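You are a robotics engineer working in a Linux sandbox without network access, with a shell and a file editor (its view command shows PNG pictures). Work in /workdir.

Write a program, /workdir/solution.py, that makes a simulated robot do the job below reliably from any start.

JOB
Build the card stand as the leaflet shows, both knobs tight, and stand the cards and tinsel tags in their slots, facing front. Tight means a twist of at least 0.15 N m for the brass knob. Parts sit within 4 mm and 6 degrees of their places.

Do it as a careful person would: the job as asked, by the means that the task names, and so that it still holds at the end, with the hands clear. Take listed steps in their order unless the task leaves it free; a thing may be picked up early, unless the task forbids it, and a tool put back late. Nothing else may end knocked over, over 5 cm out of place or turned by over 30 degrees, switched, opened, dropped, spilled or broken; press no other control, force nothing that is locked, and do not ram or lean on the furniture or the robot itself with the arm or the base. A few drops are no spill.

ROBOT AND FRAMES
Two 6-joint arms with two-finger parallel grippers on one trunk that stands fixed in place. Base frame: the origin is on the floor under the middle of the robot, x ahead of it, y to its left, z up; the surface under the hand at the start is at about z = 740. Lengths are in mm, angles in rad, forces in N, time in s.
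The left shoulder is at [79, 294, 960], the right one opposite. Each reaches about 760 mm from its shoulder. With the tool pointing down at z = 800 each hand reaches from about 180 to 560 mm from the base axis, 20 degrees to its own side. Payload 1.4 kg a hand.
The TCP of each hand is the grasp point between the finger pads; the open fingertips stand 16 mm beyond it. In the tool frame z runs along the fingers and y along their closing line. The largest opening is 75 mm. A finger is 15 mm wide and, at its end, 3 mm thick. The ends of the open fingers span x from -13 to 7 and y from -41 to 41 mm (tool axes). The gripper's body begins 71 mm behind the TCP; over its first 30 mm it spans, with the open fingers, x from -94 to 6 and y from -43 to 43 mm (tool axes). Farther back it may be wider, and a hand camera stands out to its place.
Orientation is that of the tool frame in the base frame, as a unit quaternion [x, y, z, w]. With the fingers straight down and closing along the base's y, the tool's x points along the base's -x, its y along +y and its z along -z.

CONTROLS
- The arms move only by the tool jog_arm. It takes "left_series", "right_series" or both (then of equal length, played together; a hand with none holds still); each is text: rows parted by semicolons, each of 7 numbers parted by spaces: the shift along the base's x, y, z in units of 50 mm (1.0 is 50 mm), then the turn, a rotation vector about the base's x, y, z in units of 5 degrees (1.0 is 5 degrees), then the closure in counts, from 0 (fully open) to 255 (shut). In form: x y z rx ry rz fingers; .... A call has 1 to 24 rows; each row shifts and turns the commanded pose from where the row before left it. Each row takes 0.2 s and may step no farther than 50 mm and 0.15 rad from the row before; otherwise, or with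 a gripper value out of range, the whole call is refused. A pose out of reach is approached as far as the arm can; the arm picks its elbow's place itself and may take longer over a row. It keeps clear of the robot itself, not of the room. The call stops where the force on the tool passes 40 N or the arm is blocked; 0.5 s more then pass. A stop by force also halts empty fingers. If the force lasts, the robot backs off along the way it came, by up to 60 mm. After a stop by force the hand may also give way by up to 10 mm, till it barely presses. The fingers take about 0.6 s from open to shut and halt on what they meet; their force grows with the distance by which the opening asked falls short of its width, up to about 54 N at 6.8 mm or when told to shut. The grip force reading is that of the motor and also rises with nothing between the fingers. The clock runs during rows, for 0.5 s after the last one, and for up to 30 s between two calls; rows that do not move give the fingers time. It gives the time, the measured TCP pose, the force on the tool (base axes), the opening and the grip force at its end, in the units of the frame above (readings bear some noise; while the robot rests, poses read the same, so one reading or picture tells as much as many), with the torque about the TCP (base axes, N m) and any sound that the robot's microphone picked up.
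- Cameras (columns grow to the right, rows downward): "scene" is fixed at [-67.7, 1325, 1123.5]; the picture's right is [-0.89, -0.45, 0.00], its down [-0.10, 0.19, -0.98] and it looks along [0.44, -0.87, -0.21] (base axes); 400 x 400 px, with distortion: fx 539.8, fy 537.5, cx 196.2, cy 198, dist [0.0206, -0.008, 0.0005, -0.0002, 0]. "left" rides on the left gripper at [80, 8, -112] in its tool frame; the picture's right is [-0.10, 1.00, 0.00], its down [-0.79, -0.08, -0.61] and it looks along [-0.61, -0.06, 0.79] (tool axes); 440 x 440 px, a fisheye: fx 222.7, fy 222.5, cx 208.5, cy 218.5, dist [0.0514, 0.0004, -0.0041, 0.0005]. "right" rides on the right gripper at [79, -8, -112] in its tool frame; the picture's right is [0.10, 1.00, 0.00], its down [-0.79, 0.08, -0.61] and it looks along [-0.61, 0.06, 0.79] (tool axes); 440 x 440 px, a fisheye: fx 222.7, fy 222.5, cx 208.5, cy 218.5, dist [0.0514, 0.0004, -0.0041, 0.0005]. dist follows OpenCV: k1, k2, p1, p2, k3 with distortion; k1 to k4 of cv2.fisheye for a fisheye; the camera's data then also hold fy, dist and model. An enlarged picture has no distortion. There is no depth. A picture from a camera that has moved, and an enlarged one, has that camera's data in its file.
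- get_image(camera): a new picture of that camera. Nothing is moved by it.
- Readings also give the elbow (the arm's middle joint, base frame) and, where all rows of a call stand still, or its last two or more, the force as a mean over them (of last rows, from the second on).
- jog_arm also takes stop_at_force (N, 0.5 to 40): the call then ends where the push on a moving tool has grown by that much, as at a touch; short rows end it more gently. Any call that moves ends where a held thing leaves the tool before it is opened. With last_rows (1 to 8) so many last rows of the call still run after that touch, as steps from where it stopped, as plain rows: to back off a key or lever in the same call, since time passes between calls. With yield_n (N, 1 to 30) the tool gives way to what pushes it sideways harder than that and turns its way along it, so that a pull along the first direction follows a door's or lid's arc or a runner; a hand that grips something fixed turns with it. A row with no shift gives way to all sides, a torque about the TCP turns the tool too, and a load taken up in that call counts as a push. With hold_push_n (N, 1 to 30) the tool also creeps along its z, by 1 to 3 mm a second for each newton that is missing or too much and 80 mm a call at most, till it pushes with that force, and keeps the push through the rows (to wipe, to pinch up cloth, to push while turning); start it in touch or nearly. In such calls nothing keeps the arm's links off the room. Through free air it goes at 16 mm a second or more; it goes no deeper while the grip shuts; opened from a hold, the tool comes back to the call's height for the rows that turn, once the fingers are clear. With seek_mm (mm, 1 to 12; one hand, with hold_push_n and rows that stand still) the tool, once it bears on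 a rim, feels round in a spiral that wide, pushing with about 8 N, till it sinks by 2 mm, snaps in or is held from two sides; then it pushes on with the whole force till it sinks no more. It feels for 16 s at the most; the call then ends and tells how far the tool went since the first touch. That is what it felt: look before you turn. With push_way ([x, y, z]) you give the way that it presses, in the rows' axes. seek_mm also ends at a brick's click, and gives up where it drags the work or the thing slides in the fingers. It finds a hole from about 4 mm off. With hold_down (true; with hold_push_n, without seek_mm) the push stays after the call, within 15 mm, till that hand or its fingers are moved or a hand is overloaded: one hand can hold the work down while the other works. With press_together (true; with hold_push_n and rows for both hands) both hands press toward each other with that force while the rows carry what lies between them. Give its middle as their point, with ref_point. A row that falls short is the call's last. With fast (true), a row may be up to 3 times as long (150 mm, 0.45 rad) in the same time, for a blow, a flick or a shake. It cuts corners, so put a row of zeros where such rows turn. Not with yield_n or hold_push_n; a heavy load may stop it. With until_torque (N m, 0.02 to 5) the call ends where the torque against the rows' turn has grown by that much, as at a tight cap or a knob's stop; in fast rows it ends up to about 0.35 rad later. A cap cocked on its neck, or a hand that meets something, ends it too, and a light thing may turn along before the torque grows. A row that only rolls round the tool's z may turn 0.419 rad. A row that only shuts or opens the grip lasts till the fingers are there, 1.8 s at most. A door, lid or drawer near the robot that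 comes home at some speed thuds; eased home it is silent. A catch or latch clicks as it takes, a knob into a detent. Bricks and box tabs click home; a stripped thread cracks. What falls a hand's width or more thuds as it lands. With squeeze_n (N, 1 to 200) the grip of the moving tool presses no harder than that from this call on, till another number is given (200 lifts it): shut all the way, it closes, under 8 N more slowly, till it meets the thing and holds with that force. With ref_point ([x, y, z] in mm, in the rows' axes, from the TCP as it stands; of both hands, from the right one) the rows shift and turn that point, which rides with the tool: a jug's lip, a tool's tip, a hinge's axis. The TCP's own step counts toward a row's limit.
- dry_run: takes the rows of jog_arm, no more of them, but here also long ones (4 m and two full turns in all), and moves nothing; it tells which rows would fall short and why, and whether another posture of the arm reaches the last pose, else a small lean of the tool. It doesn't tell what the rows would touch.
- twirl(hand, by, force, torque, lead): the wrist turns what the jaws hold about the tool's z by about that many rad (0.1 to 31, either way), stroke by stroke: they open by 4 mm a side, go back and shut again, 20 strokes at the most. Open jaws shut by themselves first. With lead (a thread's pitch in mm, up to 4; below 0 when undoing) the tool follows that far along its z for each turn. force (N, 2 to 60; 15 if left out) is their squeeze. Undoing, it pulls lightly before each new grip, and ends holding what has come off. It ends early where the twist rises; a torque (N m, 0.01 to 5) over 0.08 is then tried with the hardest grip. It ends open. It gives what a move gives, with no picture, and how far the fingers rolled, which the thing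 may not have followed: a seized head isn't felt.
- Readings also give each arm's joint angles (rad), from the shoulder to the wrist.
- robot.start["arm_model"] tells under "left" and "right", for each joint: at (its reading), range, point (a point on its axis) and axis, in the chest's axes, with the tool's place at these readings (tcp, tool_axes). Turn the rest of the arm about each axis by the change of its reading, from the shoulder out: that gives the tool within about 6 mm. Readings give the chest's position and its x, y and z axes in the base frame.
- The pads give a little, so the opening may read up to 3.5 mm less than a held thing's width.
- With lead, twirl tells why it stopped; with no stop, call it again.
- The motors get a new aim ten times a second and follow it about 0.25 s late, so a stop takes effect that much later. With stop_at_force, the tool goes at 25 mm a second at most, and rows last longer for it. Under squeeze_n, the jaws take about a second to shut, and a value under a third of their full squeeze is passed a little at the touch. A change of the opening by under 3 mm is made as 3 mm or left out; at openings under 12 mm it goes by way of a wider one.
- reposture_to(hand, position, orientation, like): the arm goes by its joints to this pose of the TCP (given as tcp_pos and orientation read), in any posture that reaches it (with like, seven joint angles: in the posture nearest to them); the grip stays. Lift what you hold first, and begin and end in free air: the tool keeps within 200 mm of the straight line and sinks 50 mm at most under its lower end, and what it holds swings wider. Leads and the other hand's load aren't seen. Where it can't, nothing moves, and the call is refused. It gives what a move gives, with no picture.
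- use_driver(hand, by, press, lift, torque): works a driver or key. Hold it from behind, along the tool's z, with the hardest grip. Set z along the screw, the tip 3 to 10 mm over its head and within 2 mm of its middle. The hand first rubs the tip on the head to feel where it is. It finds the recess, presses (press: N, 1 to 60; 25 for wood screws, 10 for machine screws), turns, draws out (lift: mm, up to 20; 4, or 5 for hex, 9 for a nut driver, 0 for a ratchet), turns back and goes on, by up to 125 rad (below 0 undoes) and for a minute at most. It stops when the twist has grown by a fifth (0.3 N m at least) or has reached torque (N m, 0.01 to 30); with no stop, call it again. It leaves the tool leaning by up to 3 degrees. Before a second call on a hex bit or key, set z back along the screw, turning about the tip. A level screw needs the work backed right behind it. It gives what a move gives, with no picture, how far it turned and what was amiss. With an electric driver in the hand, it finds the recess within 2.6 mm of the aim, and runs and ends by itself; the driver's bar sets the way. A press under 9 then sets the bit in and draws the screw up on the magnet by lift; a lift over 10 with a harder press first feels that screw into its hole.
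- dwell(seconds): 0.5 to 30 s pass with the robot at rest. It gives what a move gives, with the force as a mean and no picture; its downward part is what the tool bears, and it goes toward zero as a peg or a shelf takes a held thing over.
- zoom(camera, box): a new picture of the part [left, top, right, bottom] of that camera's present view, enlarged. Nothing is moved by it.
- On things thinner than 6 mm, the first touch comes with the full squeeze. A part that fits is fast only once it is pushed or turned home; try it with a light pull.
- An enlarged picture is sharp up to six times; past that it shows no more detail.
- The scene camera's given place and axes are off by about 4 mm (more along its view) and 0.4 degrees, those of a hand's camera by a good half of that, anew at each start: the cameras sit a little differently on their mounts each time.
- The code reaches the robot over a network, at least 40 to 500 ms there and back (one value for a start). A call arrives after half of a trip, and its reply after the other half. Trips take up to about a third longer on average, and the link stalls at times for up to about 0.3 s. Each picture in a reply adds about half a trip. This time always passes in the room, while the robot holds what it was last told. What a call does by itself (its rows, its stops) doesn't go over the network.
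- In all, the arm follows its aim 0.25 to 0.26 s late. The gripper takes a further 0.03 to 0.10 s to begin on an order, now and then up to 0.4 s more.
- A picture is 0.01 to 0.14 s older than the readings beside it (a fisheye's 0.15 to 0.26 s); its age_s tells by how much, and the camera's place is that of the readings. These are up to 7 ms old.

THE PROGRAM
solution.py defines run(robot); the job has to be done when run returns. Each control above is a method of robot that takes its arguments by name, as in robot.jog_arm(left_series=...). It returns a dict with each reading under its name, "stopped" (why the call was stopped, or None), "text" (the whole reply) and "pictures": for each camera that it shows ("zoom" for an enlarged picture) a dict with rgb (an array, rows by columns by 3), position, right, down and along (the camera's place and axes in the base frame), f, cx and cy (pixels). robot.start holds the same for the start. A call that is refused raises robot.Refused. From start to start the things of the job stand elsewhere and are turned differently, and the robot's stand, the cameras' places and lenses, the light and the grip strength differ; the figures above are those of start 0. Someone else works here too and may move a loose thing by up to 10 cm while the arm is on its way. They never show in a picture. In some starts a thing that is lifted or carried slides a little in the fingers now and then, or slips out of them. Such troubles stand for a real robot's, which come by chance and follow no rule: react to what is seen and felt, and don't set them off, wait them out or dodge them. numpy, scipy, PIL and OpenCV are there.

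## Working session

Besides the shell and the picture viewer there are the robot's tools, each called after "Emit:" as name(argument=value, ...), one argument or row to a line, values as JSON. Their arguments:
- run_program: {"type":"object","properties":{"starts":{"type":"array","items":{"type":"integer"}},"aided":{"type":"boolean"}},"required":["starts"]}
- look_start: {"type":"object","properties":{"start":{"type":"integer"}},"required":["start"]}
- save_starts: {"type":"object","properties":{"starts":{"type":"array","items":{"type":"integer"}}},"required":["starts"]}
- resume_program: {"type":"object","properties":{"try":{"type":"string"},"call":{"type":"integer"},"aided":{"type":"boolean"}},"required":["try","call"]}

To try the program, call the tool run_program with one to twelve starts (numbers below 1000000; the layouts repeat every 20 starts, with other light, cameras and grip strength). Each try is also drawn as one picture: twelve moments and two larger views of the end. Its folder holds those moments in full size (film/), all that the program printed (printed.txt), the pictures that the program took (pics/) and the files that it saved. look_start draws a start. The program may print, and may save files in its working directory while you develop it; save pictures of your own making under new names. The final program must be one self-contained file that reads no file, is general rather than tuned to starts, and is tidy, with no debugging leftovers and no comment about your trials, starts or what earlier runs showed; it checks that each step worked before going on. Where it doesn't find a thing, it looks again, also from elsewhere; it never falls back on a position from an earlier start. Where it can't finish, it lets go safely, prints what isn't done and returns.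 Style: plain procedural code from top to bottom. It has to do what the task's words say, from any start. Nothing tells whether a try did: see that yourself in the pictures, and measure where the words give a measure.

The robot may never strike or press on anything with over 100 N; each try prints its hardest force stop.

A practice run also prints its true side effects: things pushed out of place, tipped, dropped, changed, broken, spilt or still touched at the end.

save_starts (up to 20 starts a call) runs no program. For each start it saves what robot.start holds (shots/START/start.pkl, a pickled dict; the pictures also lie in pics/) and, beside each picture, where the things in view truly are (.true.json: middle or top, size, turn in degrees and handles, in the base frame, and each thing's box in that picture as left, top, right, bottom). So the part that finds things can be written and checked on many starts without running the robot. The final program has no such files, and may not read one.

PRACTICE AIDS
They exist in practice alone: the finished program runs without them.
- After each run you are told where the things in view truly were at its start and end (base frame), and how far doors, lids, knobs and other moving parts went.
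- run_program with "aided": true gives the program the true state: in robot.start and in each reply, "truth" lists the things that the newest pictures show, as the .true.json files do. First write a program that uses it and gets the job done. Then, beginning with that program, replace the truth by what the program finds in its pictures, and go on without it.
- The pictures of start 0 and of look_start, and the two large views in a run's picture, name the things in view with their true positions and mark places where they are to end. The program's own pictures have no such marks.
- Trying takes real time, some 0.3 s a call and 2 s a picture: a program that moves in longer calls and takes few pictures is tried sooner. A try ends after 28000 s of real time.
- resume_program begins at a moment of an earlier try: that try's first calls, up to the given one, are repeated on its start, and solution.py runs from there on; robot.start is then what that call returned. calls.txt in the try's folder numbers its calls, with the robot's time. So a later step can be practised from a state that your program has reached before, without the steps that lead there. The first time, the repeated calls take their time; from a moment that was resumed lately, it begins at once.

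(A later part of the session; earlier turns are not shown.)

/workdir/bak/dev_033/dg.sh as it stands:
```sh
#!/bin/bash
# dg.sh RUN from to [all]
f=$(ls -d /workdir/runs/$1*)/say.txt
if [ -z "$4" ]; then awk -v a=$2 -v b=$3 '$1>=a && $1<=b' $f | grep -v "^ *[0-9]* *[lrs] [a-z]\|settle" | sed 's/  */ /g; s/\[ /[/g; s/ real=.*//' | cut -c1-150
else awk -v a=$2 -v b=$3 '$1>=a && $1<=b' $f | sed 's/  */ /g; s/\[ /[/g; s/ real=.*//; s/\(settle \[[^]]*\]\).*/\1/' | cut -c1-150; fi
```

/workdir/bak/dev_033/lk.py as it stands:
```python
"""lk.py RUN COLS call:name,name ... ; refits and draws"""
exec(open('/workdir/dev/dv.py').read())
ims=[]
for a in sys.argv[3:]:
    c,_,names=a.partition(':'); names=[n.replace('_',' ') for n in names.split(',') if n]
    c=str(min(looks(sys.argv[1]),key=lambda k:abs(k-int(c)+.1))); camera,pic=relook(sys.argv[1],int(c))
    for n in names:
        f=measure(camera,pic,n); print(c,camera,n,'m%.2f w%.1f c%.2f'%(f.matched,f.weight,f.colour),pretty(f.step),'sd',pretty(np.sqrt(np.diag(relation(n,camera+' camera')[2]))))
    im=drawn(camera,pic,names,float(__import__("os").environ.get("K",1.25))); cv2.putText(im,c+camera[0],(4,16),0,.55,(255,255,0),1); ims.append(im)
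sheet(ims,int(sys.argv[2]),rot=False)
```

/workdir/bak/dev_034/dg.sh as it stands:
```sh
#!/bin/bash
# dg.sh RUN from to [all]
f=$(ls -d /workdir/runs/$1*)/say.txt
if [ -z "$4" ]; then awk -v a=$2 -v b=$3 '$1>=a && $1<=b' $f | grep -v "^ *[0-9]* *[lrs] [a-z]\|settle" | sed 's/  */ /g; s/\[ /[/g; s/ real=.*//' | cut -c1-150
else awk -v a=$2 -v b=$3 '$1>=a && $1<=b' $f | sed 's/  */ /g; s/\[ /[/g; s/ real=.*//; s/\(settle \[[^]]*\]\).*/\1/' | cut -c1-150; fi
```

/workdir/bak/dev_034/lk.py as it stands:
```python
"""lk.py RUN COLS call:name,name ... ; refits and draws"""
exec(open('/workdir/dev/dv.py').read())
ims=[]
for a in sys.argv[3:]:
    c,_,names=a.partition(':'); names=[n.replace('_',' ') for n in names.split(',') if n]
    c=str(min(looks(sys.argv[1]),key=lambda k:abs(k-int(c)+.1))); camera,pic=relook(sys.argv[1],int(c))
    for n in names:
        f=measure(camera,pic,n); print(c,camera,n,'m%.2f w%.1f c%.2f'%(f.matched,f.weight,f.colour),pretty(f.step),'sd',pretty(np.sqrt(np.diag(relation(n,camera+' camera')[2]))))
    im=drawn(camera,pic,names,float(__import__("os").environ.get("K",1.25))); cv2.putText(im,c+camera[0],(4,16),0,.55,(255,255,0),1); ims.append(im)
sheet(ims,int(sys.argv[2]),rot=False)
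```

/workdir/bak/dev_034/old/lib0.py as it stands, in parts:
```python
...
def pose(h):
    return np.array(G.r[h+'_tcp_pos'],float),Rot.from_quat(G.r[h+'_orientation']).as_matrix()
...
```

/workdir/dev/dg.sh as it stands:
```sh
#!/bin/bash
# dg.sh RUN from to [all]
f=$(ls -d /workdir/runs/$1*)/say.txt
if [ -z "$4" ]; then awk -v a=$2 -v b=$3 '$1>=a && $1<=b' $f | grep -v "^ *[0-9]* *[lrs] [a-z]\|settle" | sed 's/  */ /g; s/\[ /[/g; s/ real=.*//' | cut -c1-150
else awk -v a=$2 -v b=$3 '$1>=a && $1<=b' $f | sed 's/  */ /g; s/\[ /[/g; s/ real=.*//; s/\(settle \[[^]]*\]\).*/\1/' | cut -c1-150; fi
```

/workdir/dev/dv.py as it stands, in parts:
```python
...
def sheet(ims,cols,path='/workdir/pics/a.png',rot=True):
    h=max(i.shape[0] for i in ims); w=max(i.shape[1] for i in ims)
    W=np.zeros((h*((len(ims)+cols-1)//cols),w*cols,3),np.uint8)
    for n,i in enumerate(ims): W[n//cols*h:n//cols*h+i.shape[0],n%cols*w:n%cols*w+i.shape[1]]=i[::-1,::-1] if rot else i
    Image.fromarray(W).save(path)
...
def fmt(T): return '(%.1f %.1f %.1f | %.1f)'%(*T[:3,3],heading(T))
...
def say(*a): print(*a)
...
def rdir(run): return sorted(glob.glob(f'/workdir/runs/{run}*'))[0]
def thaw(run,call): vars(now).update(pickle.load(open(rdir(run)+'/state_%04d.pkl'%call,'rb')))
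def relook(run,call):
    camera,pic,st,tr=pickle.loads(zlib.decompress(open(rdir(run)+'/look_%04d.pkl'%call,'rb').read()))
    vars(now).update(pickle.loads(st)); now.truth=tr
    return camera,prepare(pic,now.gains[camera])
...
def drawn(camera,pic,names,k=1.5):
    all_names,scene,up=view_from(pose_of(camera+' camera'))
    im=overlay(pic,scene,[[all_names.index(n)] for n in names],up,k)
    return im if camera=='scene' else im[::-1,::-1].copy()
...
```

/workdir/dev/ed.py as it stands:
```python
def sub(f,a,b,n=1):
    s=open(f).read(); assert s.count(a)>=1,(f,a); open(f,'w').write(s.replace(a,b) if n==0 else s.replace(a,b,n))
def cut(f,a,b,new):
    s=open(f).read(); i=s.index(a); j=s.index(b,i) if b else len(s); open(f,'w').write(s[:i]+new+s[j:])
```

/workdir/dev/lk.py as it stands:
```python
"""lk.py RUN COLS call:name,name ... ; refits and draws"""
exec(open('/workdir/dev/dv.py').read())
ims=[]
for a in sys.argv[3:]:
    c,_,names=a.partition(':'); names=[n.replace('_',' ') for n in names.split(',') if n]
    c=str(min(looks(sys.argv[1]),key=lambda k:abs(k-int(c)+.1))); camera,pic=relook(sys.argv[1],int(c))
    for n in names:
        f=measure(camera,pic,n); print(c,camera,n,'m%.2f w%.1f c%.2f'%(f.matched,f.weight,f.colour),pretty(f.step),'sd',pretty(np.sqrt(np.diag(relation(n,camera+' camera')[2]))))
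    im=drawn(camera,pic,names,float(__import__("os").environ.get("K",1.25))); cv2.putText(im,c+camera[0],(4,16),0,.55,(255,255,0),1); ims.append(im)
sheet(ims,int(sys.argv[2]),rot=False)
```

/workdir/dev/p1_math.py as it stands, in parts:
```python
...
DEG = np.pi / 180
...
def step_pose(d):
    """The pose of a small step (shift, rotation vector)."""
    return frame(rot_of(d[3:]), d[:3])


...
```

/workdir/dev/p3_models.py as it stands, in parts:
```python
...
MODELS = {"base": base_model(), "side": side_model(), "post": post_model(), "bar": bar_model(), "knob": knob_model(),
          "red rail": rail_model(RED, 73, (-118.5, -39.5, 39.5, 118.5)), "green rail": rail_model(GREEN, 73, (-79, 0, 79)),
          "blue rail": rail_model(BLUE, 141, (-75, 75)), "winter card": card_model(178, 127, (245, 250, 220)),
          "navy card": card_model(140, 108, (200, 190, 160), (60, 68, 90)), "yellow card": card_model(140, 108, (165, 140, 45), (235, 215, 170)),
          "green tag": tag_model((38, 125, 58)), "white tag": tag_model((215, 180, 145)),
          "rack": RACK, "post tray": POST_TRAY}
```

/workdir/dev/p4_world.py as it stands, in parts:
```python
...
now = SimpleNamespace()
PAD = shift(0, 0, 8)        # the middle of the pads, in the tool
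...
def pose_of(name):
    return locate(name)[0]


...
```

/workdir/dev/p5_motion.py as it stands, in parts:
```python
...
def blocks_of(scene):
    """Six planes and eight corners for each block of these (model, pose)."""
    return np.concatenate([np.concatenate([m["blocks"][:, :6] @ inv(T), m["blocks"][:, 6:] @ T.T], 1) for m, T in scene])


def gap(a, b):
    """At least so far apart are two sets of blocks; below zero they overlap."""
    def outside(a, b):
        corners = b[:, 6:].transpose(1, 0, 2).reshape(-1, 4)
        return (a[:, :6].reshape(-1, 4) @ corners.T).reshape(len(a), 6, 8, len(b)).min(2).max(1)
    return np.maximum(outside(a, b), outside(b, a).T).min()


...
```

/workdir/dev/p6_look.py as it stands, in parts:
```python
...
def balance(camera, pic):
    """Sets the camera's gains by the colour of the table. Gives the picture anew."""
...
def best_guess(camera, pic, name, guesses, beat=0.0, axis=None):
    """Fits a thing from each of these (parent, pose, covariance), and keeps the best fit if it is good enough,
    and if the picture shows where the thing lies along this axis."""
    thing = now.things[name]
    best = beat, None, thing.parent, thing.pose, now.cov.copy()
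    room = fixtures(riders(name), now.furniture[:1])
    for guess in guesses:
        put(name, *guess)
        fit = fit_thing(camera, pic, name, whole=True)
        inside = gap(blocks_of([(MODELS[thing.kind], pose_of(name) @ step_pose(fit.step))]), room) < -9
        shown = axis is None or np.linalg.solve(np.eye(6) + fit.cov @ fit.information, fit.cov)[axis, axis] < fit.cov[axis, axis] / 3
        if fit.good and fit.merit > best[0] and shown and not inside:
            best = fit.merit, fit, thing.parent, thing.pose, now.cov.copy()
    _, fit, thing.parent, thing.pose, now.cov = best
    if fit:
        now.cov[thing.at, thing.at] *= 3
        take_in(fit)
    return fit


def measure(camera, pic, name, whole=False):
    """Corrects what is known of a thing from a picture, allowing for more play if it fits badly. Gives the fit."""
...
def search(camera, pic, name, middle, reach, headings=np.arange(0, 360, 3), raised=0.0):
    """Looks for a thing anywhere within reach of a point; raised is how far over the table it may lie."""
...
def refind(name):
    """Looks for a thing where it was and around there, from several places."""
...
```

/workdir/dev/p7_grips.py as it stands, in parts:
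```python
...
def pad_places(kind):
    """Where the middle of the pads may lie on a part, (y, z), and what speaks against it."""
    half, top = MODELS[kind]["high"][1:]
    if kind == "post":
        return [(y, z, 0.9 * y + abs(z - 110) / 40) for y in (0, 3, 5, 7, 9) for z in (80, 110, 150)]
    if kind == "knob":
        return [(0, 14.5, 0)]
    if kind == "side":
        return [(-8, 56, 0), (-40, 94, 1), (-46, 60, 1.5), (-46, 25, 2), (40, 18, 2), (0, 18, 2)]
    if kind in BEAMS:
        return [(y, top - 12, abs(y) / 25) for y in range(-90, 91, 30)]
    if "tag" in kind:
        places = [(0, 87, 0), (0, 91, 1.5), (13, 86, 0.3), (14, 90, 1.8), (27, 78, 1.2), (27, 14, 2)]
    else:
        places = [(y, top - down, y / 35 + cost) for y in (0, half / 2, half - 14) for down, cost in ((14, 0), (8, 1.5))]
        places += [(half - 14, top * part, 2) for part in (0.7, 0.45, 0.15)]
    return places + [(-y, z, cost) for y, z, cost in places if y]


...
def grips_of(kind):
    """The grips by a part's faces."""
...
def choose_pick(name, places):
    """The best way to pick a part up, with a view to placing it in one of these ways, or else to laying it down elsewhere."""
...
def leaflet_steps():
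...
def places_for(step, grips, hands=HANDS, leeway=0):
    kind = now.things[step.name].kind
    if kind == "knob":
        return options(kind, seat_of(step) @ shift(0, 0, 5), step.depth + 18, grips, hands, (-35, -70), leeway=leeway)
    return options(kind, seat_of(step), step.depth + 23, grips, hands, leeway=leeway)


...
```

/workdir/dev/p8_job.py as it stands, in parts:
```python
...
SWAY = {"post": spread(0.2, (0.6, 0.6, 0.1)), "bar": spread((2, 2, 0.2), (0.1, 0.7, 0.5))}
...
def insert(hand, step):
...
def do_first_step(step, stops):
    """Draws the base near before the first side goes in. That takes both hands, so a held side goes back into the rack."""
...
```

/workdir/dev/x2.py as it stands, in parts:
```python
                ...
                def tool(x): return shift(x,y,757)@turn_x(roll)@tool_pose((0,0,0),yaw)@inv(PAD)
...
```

Emit:
run_program(
  starts=[80,81,82,83,84,85,86,87],
)

```text
start 80: the program ran to its end; ended at 913 s after 423 calls; force stops 0; side effects: none; picture: runs/034_start80/film.png
truly, at the start (base frame, mm): stand base middle [522.0, 12.0, 768.0], turned -99.0 degrees; stepped side middle [323.0, -377.0, 804.0], turned -93.0 degrees; stepped side middle [403.0, -382.0, 804.0], turned -93.0 degrees; red rail middle [466.0, 295.0, 770.0], turned -1.0 degrees; green rail middle [444.0, 491.0, 759.0], turned 40.0 degrees; blue rail middle [346.0, 83.0, 773.0], turned -101.0 degrees; post middle [298.0, 29.0, 753.0], turned 170.0 degrees; post middle [342.0, 28.0, 753.0], turned -176.0 degrees; top bar middle [467.0, 347.0, 767.0], turned -1.0 degrees; tinsel tag middle [350.0, -255.0, 795.0], turned -93.0 degrees; tinsel tag middle [393.0, -258.0, 795.0], turned -93.0 degrees; tinsel tag middle [479.0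, -263.0, 795.0], turned -93.0 degrees; tinsel tag middle [565.0, -268.0, 795.0], turned -93.0 degrees; tinsel tag middle [307.0, -253.0, 795.0], turned -93.0 degrees; tinsel tag middle [436.0, -260.0, 795.0], turned -93.0 degrees; tinsel tag middle [522.0, -265.0, 795.0], turned -93.0 degrees
truly, at the end (base frame, mm): stand base middle [474.0, 12.0, 768.0], turned -93.0 degrees; stepped side middle [462.0, 131.0, 806.0], turned -3.0 degrees; stepped side middle [449.0, -105.0, 806.0], turned -3.0 degrees; red rail middle [415.0, 15.0, 787.0], turned -93.0 degrees; green rail middle [455.0, 14.0, 825.0], turned -93.0 degrees; blue rail middle [496.0, 10.0, 863.0], turned -93.0 degrees; post middle [548.0, 156.0, 865.0], turned -93.0 degrees; post middle [531.0, -139.0, 865.0], turned -3.0 degrees; top bar middle [540.0, 9.0, 946.0], turned -94.0 degrees; tinsel tag middle [350.0, -255.0, 795.0], turned -93.0 degrees; tinsel tag middle [393.0, -258.0, 795.0], turned -93.0 degrees; tinsel tag middle [479.0, -263.0, 795.0], turned -93.0 degrees; tinsel tag middle [565.0, -268.0, 795.0], turned -93.0 degrees; tinsel tag middle [307.0, -253.0, 795.0], turned -93.0 degrees; tinsel tag middle [436.0, -260.0, 795.0], turned -93.0 degrees; tinsel tag middle [522.0, -265.0, 795.0], turned -93.0 degrees
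knob 0: stopped in row 11 (left hand): the held thing left the tool; the commanded pose is now the measured one
knob 0: cannot find the knob 0
knob 0: cannot find the knob 0
knob 0: cannot find the knob 0
knob 0: cannot find the knob 0
knob 0: cannot find the knob 0
knob 0: cannot find the knob 0
knob 0: cannot find the knob 0
Not done: knob 0, knob 1, winter card, navy card, yellow card, tag 0, tag 3, tag 5, tag 1, tag 2, tag 4, tag 6

start 81: the program ran to its end; ended at 348 s after 175 calls; force stops 0; side effects: none; picture: runs/034_start81/film.png
truly, at the start (base frame, mm): stand base middle [553.0, -61.0, 768.0], turned -93.0 degrees; stepped side middle [394.0, -438.0, 804.0], turned -91.0 degrees; stepped side middle [474.0, -439.0, 804.0], turned -91.0 degrees; red rail middle [503.0, 249.0, 770.0], turned -1.0 degrees; green rail middle [546.0, 427.0, 753.0], turned -16.0 degrees; blue rail middle [538.0, 132.0, 751.0], turned -4.0 degrees; post middle [341.0, 10.0, 753.0], turned 89.0 degrees; post middle [385.0, 9.0, 753.0], turned 89.0 degrees; top bar middle [504.0, 301.0, 767.0], turned -1.0 degrees; tinsel tag middle [416.0, -315.0, 795.0], turned -91.0 degrees; tinsel tag middle [459.0, -316.0, 795.0], turned -91.0 degrees; tinsel tag middle [545.0, -317.0, 795.0], turned -91.0 degrees; tinsel tag middle [631.0, -319.0, 795.0], turned -91.0 degrees; tinsel tag middle [373.0, -314.0, 795.0], turned -91.0 degrees; tinsel tag middle [502.0, -317.0, 795.0], turned -91.0 degrees; tinsel tag middle [588.0, -318.0, 795.0], turned -91.0 degrees
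truly, at the end (base frame, mm): stand base middle [485.0, -62.0, 768.0], turned -89.0 degrees; stepped side middle [465.0, 56.0, 806.0], turned 1.0 degrees; stepped side middle [468.0, -180.0, 806.0], turned 1.0 degrees; red rail middle [426.0, -62.0, 787.0], turned -89.0 degrees; green rail middle [466.0, -63.0, 825.0], turned -89.0 degrees; blue rail middle [538.0, 132.0, 751.0], turned -4.0 degrees; post middle [319.0, 10.0, 753.0], turned 106.0 degrees; post middle [362.0, 10.0, 753.0], turned 106.0 degrees; top bar middle [504.0, 301.0, 767.0], turned -1.0 degrees; tinsel tag middle [416.0, -315.0, 795.0], turned -91.0 degrees; tinsel tag middle [459.0, -316.0, 795.0], turned -91.0 degrees; tinsel tag middle [545.0, -317.0, 795.0], turned -91.0 degrees; tinsel tag middle [631.0, -319.0, 795.0], turned -91.0 degrees; tinsel tag middle [373.0, -314.0, 795.0], turned -91.0 degrees; tinsel tag middle [502.0, -317.0, 795.0], turned -91.0 degrees; tinsel tag middle [588.0, -318.0, 795.0], turned -91.0 degrees
blue rail: no grip on the blue rail
blue rail: no grip on the blue rail
blue rail: no grip on the blue rail
blue rail: no grip on the blue rail
blue rail: no grip on the blue rail
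blue rail: no grip on the blue rail
blue rail: no grip on the blue rail
blue rail: no grip on the blue rail
Not done: blue rail, post 0, post 1, bar, knob 0, knob 1, winter card, navy card, yellow card, tag 0, tag 3, tag 5, tag 1, tag 2, tag 4, tag 6

start 82: the program ran to its end; ended at 1825 s after 868 calls; force stops 0; side effects: none; picture: runs/034_start82/film.png
truly, at the start (base frame, mm): stand base middle [552.0, -75.0, 768.0], turned -93.0 degrees; stepped side middle [393.0, -438.0, 804.0], turned -90.0 degrees; stepped side middle [473.0, -438.0, 804.0], turned -90.0 degrees; red rail middle [520.0, 253.0, 770.0], turned 11.0 degrees; green rail middle [493.0, 442.0, 759.0], turned 159.0 degrees; blue rail middle [530.0, 202.0, 770.0], turned 11.0 degrees; post middle [357.0, 4.0, 753.0], turned 95.0 degrees; post middle [401.0, 8.0, 753.0], turned 95.0 degrees; top bar middle [510.0, 304.0, 767.0], turned 11.0 degrees; tinsel tag middle [413.0, -315.0, 795.0], turned -90.0 degrees; tinsel tag middle [456.0, -315.0, 795.0], turned -90.0 degrees; tinsel tag middle [542.0, -315.0, 795.0], turned -90.0 degrees; tinsel tag middle [628.0, -315.0, 795.0], turned -90.0 degrees; tinsel tag middle [370.0, -315.0, 795.0], turned -90.0 degrees; tinsel tag middle [499.0, -315.0, 795.0], turned -90.0 degrees; tinsel tag middle [585.0, -315.0, 795.0], turned -90.0 degrees
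truly, at the end (base frame, mm): stand base middle [492.0, -75.0, 768.0], turned -89.0 degrees; stepped side middle [472.0, 42.0, 806.0], turned 1.0 degrees; stepped side middle [476.0, -193.0, 806.0], turned 1.0 degrees; red rail middle [434.0, -77.0, 787.0], turned -89.0 degrees; green rail middle [474.0, -75.0, 825.0], turned 91.0 degrees; blue rail middle [514.0, -75.0, 863.0], turned -89.0 degrees; post middle [556.0, 74.0, 865.0], turned -91.0 degrees; post middle [561.0, -222.0, 865.0], turned 179.0 degrees; top bar middle [559.0, -75.0, 946.0], turned -89.0 degrees; tinsel tag middle [329.0, -310.0, 793.0], turned -90.0 degrees; tinsel tag middle [372.0, -310.0, 794.0], turned -90.0 degrees; tinsel tag middle [458.0, -310.0, 794.0], turned -90.0 degrees; tinsel tag middle [544.0, -311.0, 795.0], turned -90.0 degrees; tinsel tag middle [287.0, -310.0, 793.0], turned -90.0 degrees; tinsel tag middle [415.0, -310.0, 794.0], turned -90.0 degrees; tinsel tag middle [501.0, -310.0, 795.0], turned -90.0 degrees
yellow card: no grip on the yellow card
yellow card: no grip on the yellow card
yellow card: no grip on the yellow card
yellow card: no grip on the yellow card
yellow card: no grip on the yellow card
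yellow card: no grip on the yellow card
yellow card: no grip on the yellow card
yellow card: no grip on the yellow card
rack: the rack does not slide
rack: the rack does not slide
rack: the rack does not slide
rack: the rack does not slide
rack: the rack does not slide
rack: the rack does not slide
rack: the rack does not slide
rack: the rack does not slide
Not done: yellow card, tag 0, tag 3, tag 5, tag 1, tag 2, tag 4, tag 6, putting the rack back

start 83: the program ran to its end; ended at 1425 s after 675 calls; force stops 0; side effects: none; picture: runs/034_start83/film.png
truly, at the start (base frame, mm): stand base middle [578.0, 101.0, 768.0], turned -81.0 degrees; stepped side middle [393.0, -288.0, 804.0], turned -90.0 degrees; stepped side middle [473.0, -288.0, 804.0], turned -90.0 degrees; red rail middle [533.0, 398.0, 770.0], turned 2.0 degrees; green rail middle [529.0, 502.0, 770.0], turned 2.0 degrees; blue rail middle [570.0, 359.0, 770.0], turned 1.0 degrees; post middle [341.0, 134.0, 753.0], turned 88.0 degrees; post middle [385.0, 132.0, 753.0], turned 88.0 degrees; top bar middle [531.0, 450.0, 767.0], turned 2.0 degrees; tinsel tag middle [413.0, -165.0, 795.0], turned -90.0 degrees; tinsel tag middle [456.0, -165.0, 795.0], turned -90.0 degrees; tinsel tag middle [542.0, -165.0, 795.0], turned -90.0 degrees; tinsel tag middle [628.0, -165.0, 795.0], turned -90.0 degrees; tinsel tag middle [370.0, -165.0, 795.0], turned -90.0 degrees; tinsel tag middle [499.0, -165.0, 795.0], turned -90.0 degrees; tinsel tag middle [585.0, -165.0, 795.0], turned -90.0 degrees
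truly, at the end (base frame, mm): stand base middle [487.0, 105.0, 768.0], turned -91.0 degrees; stepped side middle [470.0, 223.0, 806.0], turned -1.0 degrees; stepped side middle [467.0, -13.0, 806.0], turned -1.0 degrees; red rail middle [429.0, 106.0, 787.0], turned -91.0 degrees; green rail middle [468.0, 105.0, 825.0], turned -91.0 degrees; blue rail middle [509.0, 104.0, 863.0], turned -91.0 degrees; post middle [555.0, 252.0, 865.0], turned 178.0 degrees; post middle [551.0, -43.0, 865.0], turned -91.0 degrees; top bar middle [553.0, 103.0, 946.0], turned -91.0 degrees; tinsel tag middle [413.0, -165.0, 795.0], turned -90.0 degrees; tinsel tag middle [456.0, -165.0, 795.0], turned -90.0 degrees; tinsel tag middle [542.0, -165.0, 795.0], turned -90.0 degrees; tinsel tag middle [628.0, -165.0, 795.0], turned -90.0 degrees; tinsel tag middle [370.0, -165.0, 795.0], turned -90.0 degrees; tinsel tag middle [499.0, -165.0, 795.0], turned -90.0 degrees; tinsel tag middle [585.0, -165.0, 795.0], turned -90.0 degrees
blue rail: the blue rail does not go in
knob 1: the knob 1 is not on its stud
knob 1: cannot find the knob 1
knob 1: cannot find the knob 1
knob 1: cannot find the knob 1
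knob 1: cannot find the knob 1
knob 1: no grip on the knob 1
knob 1: no grip on the knob 1
knob 1: no grip on the knob 1
Not done: knob 1, winter card, navy card, yellow card, tag 0, tag 3, tag 5, tag 1, tag 2, tag 4, tag 6

start 84: the program ran to its end; ended at 3115 s after 1370 calls; force stops 3, the hardest at 40 N; side effects: none; picture: runs/034_start84/film.png
truly, at the start (base frame, mm): stand base middle [547.0, 48.0, 768.0], turned -88.0 degrees; stepped side middle [347.0, -341.0, 804.0], turned -89.0 degrees; stepped side middle [427.0, -339.0, 804.0], turned -89.0 degrees; red rail middle [456.0, 350.0, 770.0], turned -3.0 degrees; green rail middle [462.0, 454.0, 770.0], turned -3.0 degrees; blue rail middle [453.0, 298.0, 770.0], turned -3.0 degrees; post middle [353.0, 119.0, 753.0], turned 87.0 degrees; post middle [397.0, 117.0, 753.0], turned 87.0 degrees; top bar middle [459.0, 402.0, 767.0], turned -3.0 degrees; tinsel tag middle [364.0, -218.0, 795.0], turned -89.0 degrees; tinsel tag middle [407.0, -217.0, 795.0], turned -89.0 degrees; tinsel tag middle [493.0, -215.0, 795.0], turned -89.0 degrees; tinsel tag middle [579.0, -213.0, 795.0], turned -89.0 degrees; tinsel tag middle [321.0, -219.0, 795.0], turned -89.0 degrees; tinsel tag middle [450.0, -216.0, 795.0], turned -89.0 degrees; tinsel tag middle [536.0, -214.0, 795.0], turned -89.0 degrees
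truly, at the end (base frame, mm): stand base middle [489.0, 48.0, 768.0], turned -91.0 degrees; stepped side middle [473.0, 166.0, 806.0], turned -1.0 degrees; stepped side middle [469.0, -70.0, 806.0], turned -1.0 degrees; red rail middle [431.0, 49.0, 787.0], turned -91.0 degrees; green rail middle [471.0, 48.0, 825.0], turned -91.0 degrees; blue rail middle [511.0, 47.0, 863.0], turned -91.0 degrees; post middle [557.0, 195.0, 865.0], turned -1.0 degrees; post middle [553.0, -101.0, 865.0], turned -2.0 degrees; top bar middle [556.0, 47.0, 946.0], turned -91.0 degrees; tinsel tag middle [466.0, 128.0, 873.0], turned -91.0 degrees; tinsel tag middle [426.0, 88.0, 835.0], turned -91.0 degrees; tinsel tag middle [465.0, 48.0, 873.0], turned -91.0 degrees; tinsel tag middle [464.0, -31.0, 873.0], turned -91.0 degrees; tinsel tag middle [427.0, 167.0, 835.0], turned -91.0 degrees; tinsel tag middle [424.0, 9.0, 835.0], turned -91.0 degrees; tinsel tag middle [423.0, -70.0, 835.0], turned -91.0 degrees
side 0: the left hand did not shut on what it should
blue rail: the blue rail does not go in
yellow card: the yellow card does not sit right
yellow card: the yellow card does not sit right
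yellow card: the yellow card does not sit right
rack: the rack does not slide
rack: the right hand does not get to its grip
rack: the rack does not slide
rack: the rack does not slide
rack: the rack does not slide
rack: the right hand does not get to its grip
rack: the right hand does not get to its grip
rack: the rack does not slide
Not done: putting the rack back

start 85: the program ran to its end; ended at 2796 s after 1198 calls; force stops 0; side effects: share card yellow is still touched; picture: runs/034_start85/film.png
truly, at the start (base frame, mm): stand base middle [424.0, 97.0, 768.0], turned -89.0 degrees; stepped side middle [232.0, -286.0, 804.0], turned -91.0 degrees; stepped side middle [312.0, -288.0, 804.0], turned -91.0 degrees; red rail middle [364.0, 405.0, 770.0], turned 2.0 degrees; green rail middle [360.0, 509.0, 770.0], turned 2.0 degrees; blue rail middle [366.0, 353.0, 770.0], turned 2.0 degrees; post middle [233.0, 131.0, 753.0], turned 84.0 degrees; post middle [277.0, 126.0, 753.0], turned 84.0 degrees; top bar middle [362.0, 457.0, 767.0], turned 2.0 degrees; tinsel tag middle [254.0, -164.0, 795.0], turned -91.0 degrees; tinsel tag middle [297.0, -164.0, 795.0], turned -91.0 degrees; tinsel tag middle [383.0, -166.0, 795.0], turned -91.0 degrees; tinsel tag middle [469.0, -167.0, 795.0], turned -91.0 degrees; tinsel tag middle [211.0, -163.0, 795.0], turned -91.0 degrees; tinsel tag middle [340.0, -165.0, 795.0], turned -91.0 degrees; tinsel tag middle [426.0, -166.0, 795.0], turned -91.0 degrees
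truly, at the end (base frame, mm): stand base middle [423.0, 97.0, 768.0], turned -88.0 degrees; stepped side middle [402.0, 215.0, 806.0], turned 2.0 degrees; stepped side middle [409.0, -21.0, 806.0], turned 2.0 degrees; red rail middle [365.0, 95.0, 787.0], turned -88.0 degrees; green rail middle [405.0, 96.0, 825.0], turned -88.0 degrees; blue rail middle [445.0, 98.0, 863.0], turned -88.0 degrees; post middle [485.0, 247.0, 865.0], turned 0.0 degrees; post middle [493.0, -49.0, 865.0], turned -90.0 degrees; top bar middle [489.0, 100.0, 946.0], turned 92.0 degrees; tinsel tag middle [355.0, 214.0, 835.0], turned -88.0 degrees; tinsel tag middle [358.0, 135.0, 835.0], turned -88.0 degrees; tinsel tag middle [360.0, 56.0, 835.0], turned -88.0 degrees; tinsel tag middle [363.0, -23.0, 835.0], turned -88.0 degrees; tinsel tag middle [397.0, 175.0, 873.0], turned -88.0 degrees; tinsel tag middle [399.0, 97.0, 873.0], turned -88.0 degrees; tinsel tag middle [401.0, 18.0, 873.0], turned -88.0 degrees
yellow card: the yellow card does not sit right
yellow card: the yellow card does not sit right
yellow card: the yellow card does not sit right
yellow card: the yellow card does not sit right
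yellow card: the yellow card does not go in

  File "solution.py", line 669, in play_of
    thing = now.things[name]
            ~~~~~~~~~~^^^^^^
KeyError: 'right'

start 86: the program ran to its end; ended at 2894 s after 1271 calls; force stops 0; side effects: none; picture: runs/034_start86/film.png
truly, at the start (base frame, mm): stand base middle [545.0, 36.0, 768.0], turned -86.0 degrees; stepped side middle [325.0, -337.0, 804.0], turned -92.0 degrees; stepped side middle [405.0, -340.0, 804.0], turned -92.0 degrees; red rail middle [482.0, 346.0, 770.0], turned 10.0 degrees; green rail middle [489.0, 468.0, 770.0], turned -160.0 degrees; blue rail middle [491.0, 294.0, 770.0], turned 10.0 degrees; post middle [330.0, 113.0, 753.0], turned 78.0 degrees; post middle [373.0, 104.0, 753.0], turned 78.0 degrees; top bar middle [472.0, 397.0, 767.0], turned 10.0 degrees; tinsel tag middle [350.0, -215.0, 795.0], turned -92.0 degrees; tinsel tag middle [393.0, -216.0, 795.0], turned -92.0 degrees; tinsel tag middle [479.0, -219.0, 795.0], turned -92.0 degrees; tinsel tag middle [565.0, -222.0, 795.0], turned -92.0 degrees; tinsel tag middle [307.0, -213.0, 795.0], turned -92.0 degrees; tinsel tag middle [436.0, -218.0, 795.0], turned -92.0 degrees; tinsel tag middle [522.0, -221.0, 795.0], turned -92.0 degrees
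truly, at the end (base frame, mm): stand base middle [482.0, 37.0, 768.0], turned -90.0 degrees; stepped side middle [465.0, 155.0, 806.0], turned 0.0 degrees; stepped side middle [464.0, -81.0, 806.0], turned 0.0 degrees; red rail middle [425.0, 36.0, 787.0], turned -90.0 degrees; green rail middle [465.0, 36.0, 825.0], turned 90.0 degrees; blue rail middle [505.0, 37.0, 863.0], turned -90.0 degrees; post middle [549.0, 185.0, 865.0], turned -91.0 degrees; post middle [547.0, -112.0, 865.0], turned -1.0 degrees; top bar middle [548.0, 36.0, 946.0], turned -90.0 degrees; tinsel tag middle [419.0, 155.0, 835.0], turned -90.0 degrees; tinsel tag middle [419.0, 76.0, 835.0], turned -90.0 degrees; tinsel tag middle [418.0, -3.0, 835.0], turned -90.0 degrees; tinsel tag middle [417.0, -82.0, 835.0], turned -90.0 degrees; tinsel tag middle [459.0, 116.0, 873.0], turned -90.0 degrees; tinsel tag middle [458.0, 36.0, 873.0], turned -90.0 degrees; tinsel tag middle [458.0, -43.0, 873.0], turned -90.0 degrees
rack: the rack does not slide
rack: the right hand does not get to its grip
rack: the rack does not slide
rack: the rack does not slide
rack: the rack does not slide
rack: the rack does not slide
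rack: the right hand does not get to its grip
rack: the rack does not slide
Not done: putting the rack back

start 87: the program ran to its end; ended at 43 s after 38 calls; force stops 0; side effects: none; picture: runs/034_start87/film.png
truly, at the start (base frame, mm): stand base middle [507.0, 15.0, 768.0], turned -98.0 degrees; stepped side middle [356.0, -386.0, 804.0], turned -91.0 degrees; stepped side middle [436.0, -388.0, 804.0], turned -91.0 degrees; red rail middle [461.0, 298.0, 770.0], turned -1.0 degrees; green rail middle [428.0, 415.0, 770.0], turned 2.0 degrees; blue rail middle [460.0, 246.0, 770.0], turned -1.0 degrees; post middle [305.0, 30.0, 753.0], turned 91.0 degrees; post middle [349.0, 31.0, 753.0], turned 91.0 degrees; top bar middle [462.0, 350.0, 767.0], turned -1.0 degrees; tinsel tag middle [378.0, -264.0, 795.0], turned -91.0 degrees; tinsel tag middle [421.0, -264.0, 795.0], turned -91.0 degrees; tinsel tag middle [507.0, -265.0, 795.0], turned -91.0 degrees; tinsel tag middle [593.0, -267.0, 795.0], turned -91.0 degrees; tinsel tag middle [335.0, -263.0, 795.0], turned -91.0 degrees; tinsel tag middle [464.0, -265.0, 795.0], turned -91.0 degrees; tinsel tag middle [550.0, -266.0, 795.0], turned -91.0 degrees
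truly, at the end (base frame, mm): stand base middle [507.0, 15.0, 768.0], turned -98.0 degrees; stepped side middle [356.0, -386.0, 804.0], turned -91.0 degrees; stepped side middle [436.0, -388.0, 804.0], turned -91.0 degrees; red rail middle [461.0, 298.0, 770.0], turned -1.0 degrees; green rail middle [428.0, 415.0, 770.0], turned 2.0 degrees; blue rail middle [460.0, 246.0, 770.0], turned -1.0 degrees; post middle [305.0, 30.0, 753.0], turned 91.0 degrees; post middle [349.0, 31.0, 753.0], turned 91.0 degrees; top bar middle [462.0, 350.0, 767.0], turned -1.0 degrees; tinsel tag middle [378.0, -264.0, 795.0], turned -91.0 degrees; tinsel tag middle [421.0, -264.0, 795.0], turned -91.0 degrees; tinsel tag middle [507.0, -265.0, 795.0], turned -91.0 degrees; tinsel tag middle [593.0, -267.0, 795.0], turned -91.0 degrees; tinsel tag middle [335.0, -263.0, 795.0], turned -91.0 degrees; tinsel tag middle [464.0, -265.0, 795.0], turned -91.0 degrees; tinsel tag middle [550.0, -266.0, 795.0], turned -91.0 degrees
side 0: the base is not where it was
side 0: the base is not where it was
side 0: the base is not where it was
side 0: the base is not where it was
side 0: the base is not where it was
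side 0: the base is not where it was
side 0: the base is not where it was
side 0: the base is not where it was
Not done: side 0, side 1, red rail, green rail, blue rail, post 0, post 1, bar, knob 0, knob 1, winter card, navy card, yellow card, tag 0, tag 3, tag 5, tag 1, tag 2, tag 4, tag 6
```

```bash
cd /workdir/dev
./dg.sh 034_start87 0 22 all | head -30; K=0.7 python3 lk.py 034_start87 4 2:base 12:base 13:base 16:base
```

```text
 4 l base m0.53 w29.2 c0.94 [2.9 -22.6 11.9 | -1.3 2.1 0.8] 
 6 r base m0.96 w48.5 c0.89 [51.4 -12.3 -6.7 | 0.8 1.5 -2.0] 
 8 r base m0.86 w51.0 c0.90 [3.3 -2.1 2.3 | 0.1 0.0 0.2] 
 8 r rack m0.80 w211.6 c0.54 [-2.9 -3.6 -1.3 | 0.0 0.1 -0.0] 
 10 r rack m0.84 w230.7 c0.66 [1.5 2.1 1.9 | 0.2 0.4 -0.2] 
 10 greenness [1. 1. 0. 8. 0. 7. 0.]
 12 r rack m0.88 w264.8 c0.62 [0.3 -0.6 0.0 | -0.2 0.4 0.1] 
 12 greenness [7.6 0. 0. 8. 0. 7. 0. ]
 12 slide base [array([461.9, 33.5])]
 14 l base m0.37 w37.0 c0.85 [-0.8 2.9 -0.8 | 0.3 0.1 -0.2] BAD
 14 TROUBLE side 0 the base is not where it was
 14 refind side 0
 16 r base m0.00 w 0.0 c0.50 [0.0 0.0 0.0 | 0.0 0.0 0.0] BAD
 16 r rack m0.88 w243.8 c0.65 [2.1 -2.3 1.7 | -0.2 0.1 -0.3] 
 16 r side 0 m0.84 w42.6 c0.73 [-0.2 0.0 0.7 | 0.1 -0.1 -0.1] 
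 16 slide base [array([461.9, 33.3])]
 18 l base m0.38 w37.2 c0.82 [-0.3 1.6 -0.5 | 0.2 0.2 -0.1] BAD
 18 TROUBLE side 0 the base is not where it was
 18 refind side 0
 19 r base m0.00 w 0.0 c0.50 [0.0 0.0 0.0 | 0.0 0.0 0.0] BAD
 19 r rack m0.88 w243.1 c0.72 [0.2 -0.1 -0.2 | -0.1 0.0 0.1] 
 19 r side 0 m0.83 w42.6 c0.75 [-0.3 0.1 0.5 | 0.1 -0.0 -0.1] 
 19 slide base [array([461.9, 33.3])]
 21 l base m0.37 w37.2 c0.80 [-0.1 3.2 -1.1 | 0.3 0.1 -0.3] BAD
 21 TROUBLE side 0 the base is not where it was
 21 refind side 0
 22 r base m0.00 w 0.0 c0.50 [0.0 0.0 0.0 | 0.0 0.0 0.0] BAD
 22 r rack m0.88 w243.5 c0.67 [0.2 -0.1 -0.4 | -0.1 0.0 0.0] 
 22 r side 0 m0.85 w42.6 c0.73 [-0.3 0.1 0.5 | 0.1 -0.0 -0.0] 
 22 slide base [array([461.9, 33.3])]
2 left base m0.00 w0.0 c0.50 [  0.0   0.0   0.0 |  0.0   0.0   0.0] sd [ 46.8 111.4 106.0 |  2.4   2.4   2.4]
12 right base m0.86 w59.5 c0.89 [  0.7   0.8   0.3 |  0.1   0.2   0.2] sd [  0.7   0.9   0.7 |  0.1   0.2   0.2]
12 right base m0.86 w59.5 c0.89 [  0.7   0.8   0.3 |  0.1   0.2   0.2] sd [  0.7   0.9   0.7 |  0.1   0.2   0.2]
16 right base m0.00 w0.0 c0.50 [  0.0   0.0   0.0 |  0.0   0.0   0.0] sd [  2.3   1.8   2.2 |  0.3   0.3   0.3]
```

```bash
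cd /workdir/dev; cat > /tmp/q.py <<'E'
exec(open('/workdir/dev/dv.py').read())
ims=[]
for c in (4,6,8,14):
    cam,pic=relook('034_start87',c); a=fmt(pose_of('base')); f=measure(cam,pic,'base',True); print(c,a,fmt(pose_of('base')),fmt(pose_of('post tray')), now.arms['left'].error[:6]/DEG, now.arms['right'].error[:6]/DEG)
    ims.append(drawn(cam,pic,['base'],.75))
sheet(ims,4,rot=False)
E
python3 /tmp/q.py
```

```text
4 (455.3 39.0 740.0 | -10.2) (471.2 27.3 740.1 | -10.2) (4000.0 0.0 0.0 | 0.0) [ 0.01  0.71  0.41 -0.3  -0.28 -1.12] [0. 0. 0. 0. 0. 0.]
6 (472.8 29.4 740.1 | -10.0) (487.9 31.1 740.1 | -8.0) (4000.0 0.0 0.0 | 0.0) [-0.63  0.73  0.34 -0.08  0.65  0.13] [ 1.08 -0.65 -0.18  0.32 -0.59 -3.06]
8 (490.2 32.0 740.1 | -7.7) (492.2 32.7 740.1 | -7.6) (4000.0 0.0 0.0 | 0.0) [-0.77  0.74  0.33 -0.04  0.82  0.35] [ 1.49 -0.49 -0.21 -0.61 -0.55 -2.68]
14 (494.8 33.5 740.1 | -7.2) (494.8 33.5 740.1 | -7.2) (314.4 43.9 740.1 | 2.0) [-0.89  0.74  0.32 -0.    0.97  0.56] [ 1.21 -0.19 -0.16 -1.24 -0.62 -3.33]
```

View /workdir/pics/a.png

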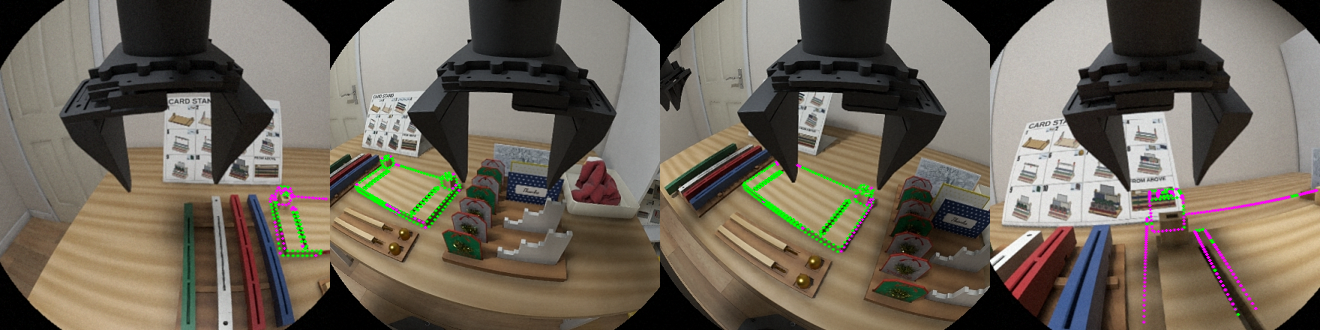

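```bash
cd /workdir/dev; cat > /tmp/q.py <<'E'
exec(open('/workdir/dev/dv.py').read())
ims=[]
_ft=fit_thing
def fit_thing(camera,pic,name,whole=False,extra=0.0):
    f=_ft(camera,pic,name,whole,extra); print('   ',fmt(pose_of(name)),'->',fmt(pose_of(name)@step_pose(f.step)),'m%.2f w%.0f c%.2f merit %.1f'%(f.matched,f.weight,f.colour,f.merit)); return f
_sp=search_plane
def search_plane(*a):
    r=_sp(*a); print([(round(float(s),3),fmt(T)) for s,T in r]); return r
cam,pic=relook('034_start87',2); pic=balance(cam,pic)
f=search(cam,pic,'base',(500,30),180,np.arange(-30,31,3),0)
ims.append(drawn(cam,pic,['base'],1.3))
sheet(ims,1,rot=False)
import inspect
E
python3 /tmp/q.py; grep -n "def search_plane" -A38 p2_vision.py; grep -n "def template" -A22 p2_vision.py
```

```text
[(1.354, '(488.0 34.0 740.0 | -3.0)'), (1.168, '(496.0 78.0 740.0 | -12.0)'), (1.139, '(420.0 38.0 740.0 | -9.0)'), (1.133, '(484.0 -18.0 740.0 | -9.0)'), (1.133, '(416.0 46.0 740.0 | 12.0)'), (1.131, '(420.0 50.0 740.0 | 3.0)')]
    (3000.0 0.0 0.0 | 0.0) -> (3000.0 0.0 0.0 | 0.0) m0.00 w0 c0.50 merit -0.0
    (488.0 34.0 740.0 | -3.0) -> (496.8 26.1 726.6 | -8.5) m0.89 w49 c0.86 merit 16.5
    (496.0 78.0 740.0 | -12.0) -> (497.3 26.0 725.9 | -8.9) m0.91 w51 c0.86 merit 18.2
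    (420.0 38.0 740.0 | -9.0) -> (484.9 24.8 758.1 | -9.6) m0.53 w56 c0.82 merit 1.6
    (484.0 -18.0 740.0 | -9.0) -> (496.5 26.1 726.8 | -8.4) m0.92 w51 c0.87 merit 18.5
    (416.0 46.0 740.0 | 12.0) -> (433.0 53.5 747.2 | 9.4) m0.37 w56 c0.77 merit -5.4
    (420.0 50.0 740.0 | 3.0) -> (431.3 57.1 758.1 | 1.9) m0.47 w61 c0.79 merit -1.4
271:def search_plane(pic, camera, pattern, middle, reach, headings, count):
272-    """The likeliest places and headings of a template on the table, within reach of a point."""
273-    rim, face, colours = pattern
274-    cell, inner = 4.0, int(reach / 4)
275-    border = int(np.linalg.norm(np.vstack([rim[:, :2], face[:, :2]]), axis=1).max() / cell) + 2
276-    steps = np.arange(-inner - border, inner + border + 1) * cell
277-    grid = np.stack(np.meshgrid(middle[0] + steps, middle[1] + steps, indexing="ij"), -1)
278-
279-    @lru_cache(maxsize=None)
280-    def flattened(level):
281-        P = apply(inv(camera), np.insert(grid, 2, TABLE_Z + 7 * level, 2)).astype(np.float32)
282-        uv = project(pic, P)
283-        rgb = sample(pic, uv)
284-        return rgb, in_picture(pic, uv), np.gradient(np.log(rgb + 20), axis=(0, 1))
285-
286-    @lru_cache(maxsize=None)
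287-    def edges_along(level, way):
288-        _, inside, (gx, gy) = flattened(level)
289-        sine, cosine = np.sin(way * np.pi / 12), np.cos(way * np.pi / 12)
290-        across, along = (np.sqrt(cv2.transform(g * g, np.ones((1, 3)))) for g in (gy * cosine - gx * sine, gx * cosine + gy * sine))
291-        return cv2.GaussianBlur(np.clip(across - 0.5 * along, 0, 0.15) / 0.15 * inside, (0, 0), 0.8)
292-
293-    @lru_cache(maxsize=None)
294-    def likeness(level, colour):
295-        rgb, inside, _ = flattened(level)
296-        return cv2.GaussianBlur(colour_match(rgb, np.array(colour, np.float32)) * inside, (0, 0), 0.8)
297-
298-    tints = [likeness(round(p[2] / 7), tuple(np.round(c / 8) * 8)) for p, c in zip(face, colours)]
299-    scores = np.zeros((len(headings), 2 * inner + 1, 2 * inner + 1), np.float32)
300-    for score, angle in zip(scores, headings):
301-        lines = [edges_along(round(p[2] / 7), round((p[3] + angle * DEG) * 12 / np.pi) % 12) for p in rim]
302-        for layers, points in ((lines, rim), (tints, face)):
303-            cells = np.round(apply(turn_z(angle), points[:, :3])[:, :2] / cell).astype(int) + border
304-            score += sum(layer[i:i + len(score), j:j + len(score)] for layer, (i, j) in zip(layers, cells)) / len(points)
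305-    peaks = np.argwhere(scores == maximum_filter(scores, (5, 7, 7)))
306-    peaks = peaks[np.argsort(-scores[tuple(peaks.T)])[:count]]
307-    return [(scores[a, i, j], shift(*grid[border + i, border + j], TABLE_Z) @ turn_z(headings[a])) for a, i, j in peaks]
253:def template(group, eye):
254-    """Of a group of (model, pose) as seen from a point: points on level edges with their headings,
255-    and points on faces with their colours."""
256-    scene, up = [(model, shift(*-eye) @ T) for model, T in group], np.array([0, 0, 1.0])
257-    edges = np.concatenate([apply(T, model["edges"]) for model, T in group])
258-    lengths = np.linalg.norm(edges[:, 1] - edges[:, 0], axis=1)
259-    edges = edges[(np.abs(edges[:, 0, 2] - edges[:, 1, 2]) < 0.1) & (lengths > min(12, lengths.max() / 4))]
260-    rim = np.array([[*(a + (b - a) * t), np.arctan2(b[1] - a[1], b[0] - a[0])] for a, b in edges
261-                    for t in np.linspace(0, 1, 2 + int(np.sqrt(np.linalg.norm(b - a)) / 2))[1:-1]])
262-    rays = rim[:, :3] - eye
263-    rim = rim[cast(scene, unit(rays), up)[0] > np.linalg.norm(rays, axis=1) - 0.5]
264-    rng = np.random.default_rng(0)
265-    rays = unit(np.vstack([apply(T, [*rng.uniform(m["low"], m["high"], (4 + 20 // len(group), 3)), *m["middles"]])
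266-                           for m, T in scene]))
267-    depth, colours, hit = cast(scene, rays, up)
268-    return rim, (eye + rays * depth[:, None])[hit >= 0], colours[hit >= 0]
269-
270-
271-def search_plane(pic, camera, pattern, middle, reach, headings, count):
272-    """The likeliest places and headings of a template on the table, within reach of a point."""
273-    rim, face, colours = pattern
274-    cell, inner = 4.0, int(reach / 4)
275-    border = int(np.linalg.norm(np.vstack([rim[:, :2], face[:, :2]]), axis=1).max() / cell) + 2
```

View /workdir/pics/a.png

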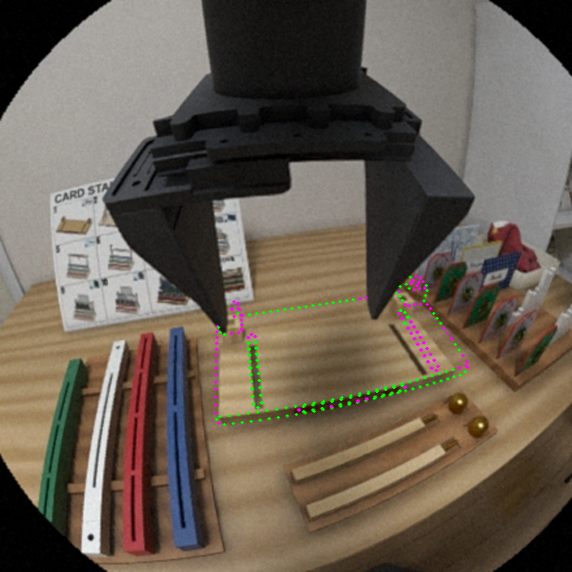

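```bash
cd /workdir/dev; cat > /tmp/e.py <<'E'
import sys; sys.path.insert(0,'/workdir/dev')
from ed import *
sub('p6_look.py','''        inside = gap(blocks_of([(MODELS[thing.kind], pose_of(name) @ step_pose(fit.step))]), room) < -9
''','''        own_share = guess[2] @ np.linalg.solve(fit.cov, fit.step)
        inside = gap(blocks_of([(MODELS[thing.kind], pose_of(name) @ step_pose(own_share))]), room) < -9
''')
sub('p7_grips.py','''[(y, top - 12, abs(y) / 25) for y in range(-90, 91, 30)]''','''[(y, top - 12, max(abs(y) / 25, abs(y) / 5 - 16)) for y in range(-150, 151, 30)]''')
E
python3 /tmp/e.py; grep "==" ../runs/034_start81/say.txt | head -12 | cut -c1-50; cat > /tmp/q.py <<'E'
exec(open('/workdir/dev/dv.py').read())
import re
c=[int(l.split()[0]) for l in open(rdir('034_start81')+'/say.txt') if 'do_step blue' in l][1]
thaw('034_start81',c); now.whim=0
step=[s for s in leaflet_steps() if s.name=='blue rail'][0]
print(fmt(pose_of('blue rail')),pose_of('blue rail')[2,:3],fmt(pose_of('base')))
t=time.time(); places=places_for(step,grips_of('blue rail')); p=choose_pick('blue rail',places); print(time.time()-t,p.hand,(p.grip.pose@PAD)[:3,3],p.tool[:3,2],p.full,p.opening)
E
python3 /tmp/q.py; ./dg.sh 034_start80 330 380 | head -30
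```

```text
  37 == do_step side 0 t=57 real=110 pics=10 cpu=7
  45 == insert right side 0 t=77 real=125 pics=11 
  65 == do_step side 1 t=117 real=176 pics=18 cpu=
  71 == insert right side 1 t=131 real=188 pics=19
  87 == do_step red rail t=159 real=238 pics=26 cp
  96 == insert left red rail t=179 real=257 pics=2
 117 == do_step green rail t=221 real=337 pics=37 
 126 == insert left green rail t=241 real=356 pics
 157 == do_step blue rail t=314 real=476 pics=50 c
 160 == do_step blue rail t=317 real=484 pics=52 c
 162 == do_step blue rail t=317 real=493 pics=54 c
 164 == do_step blue rail t=317 real=500 pics=56 c
(533.6 149.0 751.9 | 43.8) [1.   0.01 0.01] (481.0 -58.3 741.3 | 1.1)
0.9536592960357666 left [  0.   120.    13.03] [ 0.7  -0.05 -0.71] 12.605673604417271 46.05
 330 glide [0.8 -1.3 8.5 | -0.3 -0.1 -0.1] [8.5 8.4] [3.7, -1.3, 3.2]
 331 circle -90 [3.9 3.9 7.5] ang -89.6 j6 -0.01 0.04 24.0 
 332 circle -90 [2.6 2.8 15.9] ang -89.7 j6 -0.01 -0.01 24.0 
 333 gap l [-1.8 4.2 15.8] -0.5 ['m0.89 w18', 'm0.84 w40'] [12.9]
 334 gap r [-2.8 -2.3 17.9] -0.2 ['m0.88 w12', 'm0.84 w41'] [12.9 17.3]
 336 circle 0 [0.2 -1.3 26. ] ang -0.9 j6 0.07 -0.05 24.0 
 343 glide [-0.2 0.0 7.9 | -0.1 0.1 -0.0] [7.9 7.9] [3.4, -1.8, 1.0]
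 344 circle -90 [0.9 5.2 5.1] ang -89.2 j6 -0.05 0.07 24.0 
 345 circle -90 [1. 5.2 16.9] ang -89.3 j6 -0.04 0.01 24.0 
 346 gap l [-1.3 2.9 11.4] -0.5 ['m0.90 w20', 'm0.71 w38'] [9.5]
 347 gap r [-3.3 4.3 10.5] -0.2 ['m0.93 w12', 'm0.63 w46'] [9.5 11.4]
 349 STOPPED stopped in row 11 (left hand): the held thing left the tool; the commanded pose is now the measured one
 349 TROUBLE knob 0 stopped in row 11 (left hand): the held thing left the tool; the commanded pose is now the measured one
 349 refind knob 0
 358 TROUBLE knob 0 cannot find the knob 0
 358 refind knob 0
 367 TROUBLE knob 0 cannot find the knob 0
 367 refind knob 0
 376 TROUBLE knob 0 cannot find the knob 0
 376 refind knob 0
```

View /workdir/runs/034_start80/film.png

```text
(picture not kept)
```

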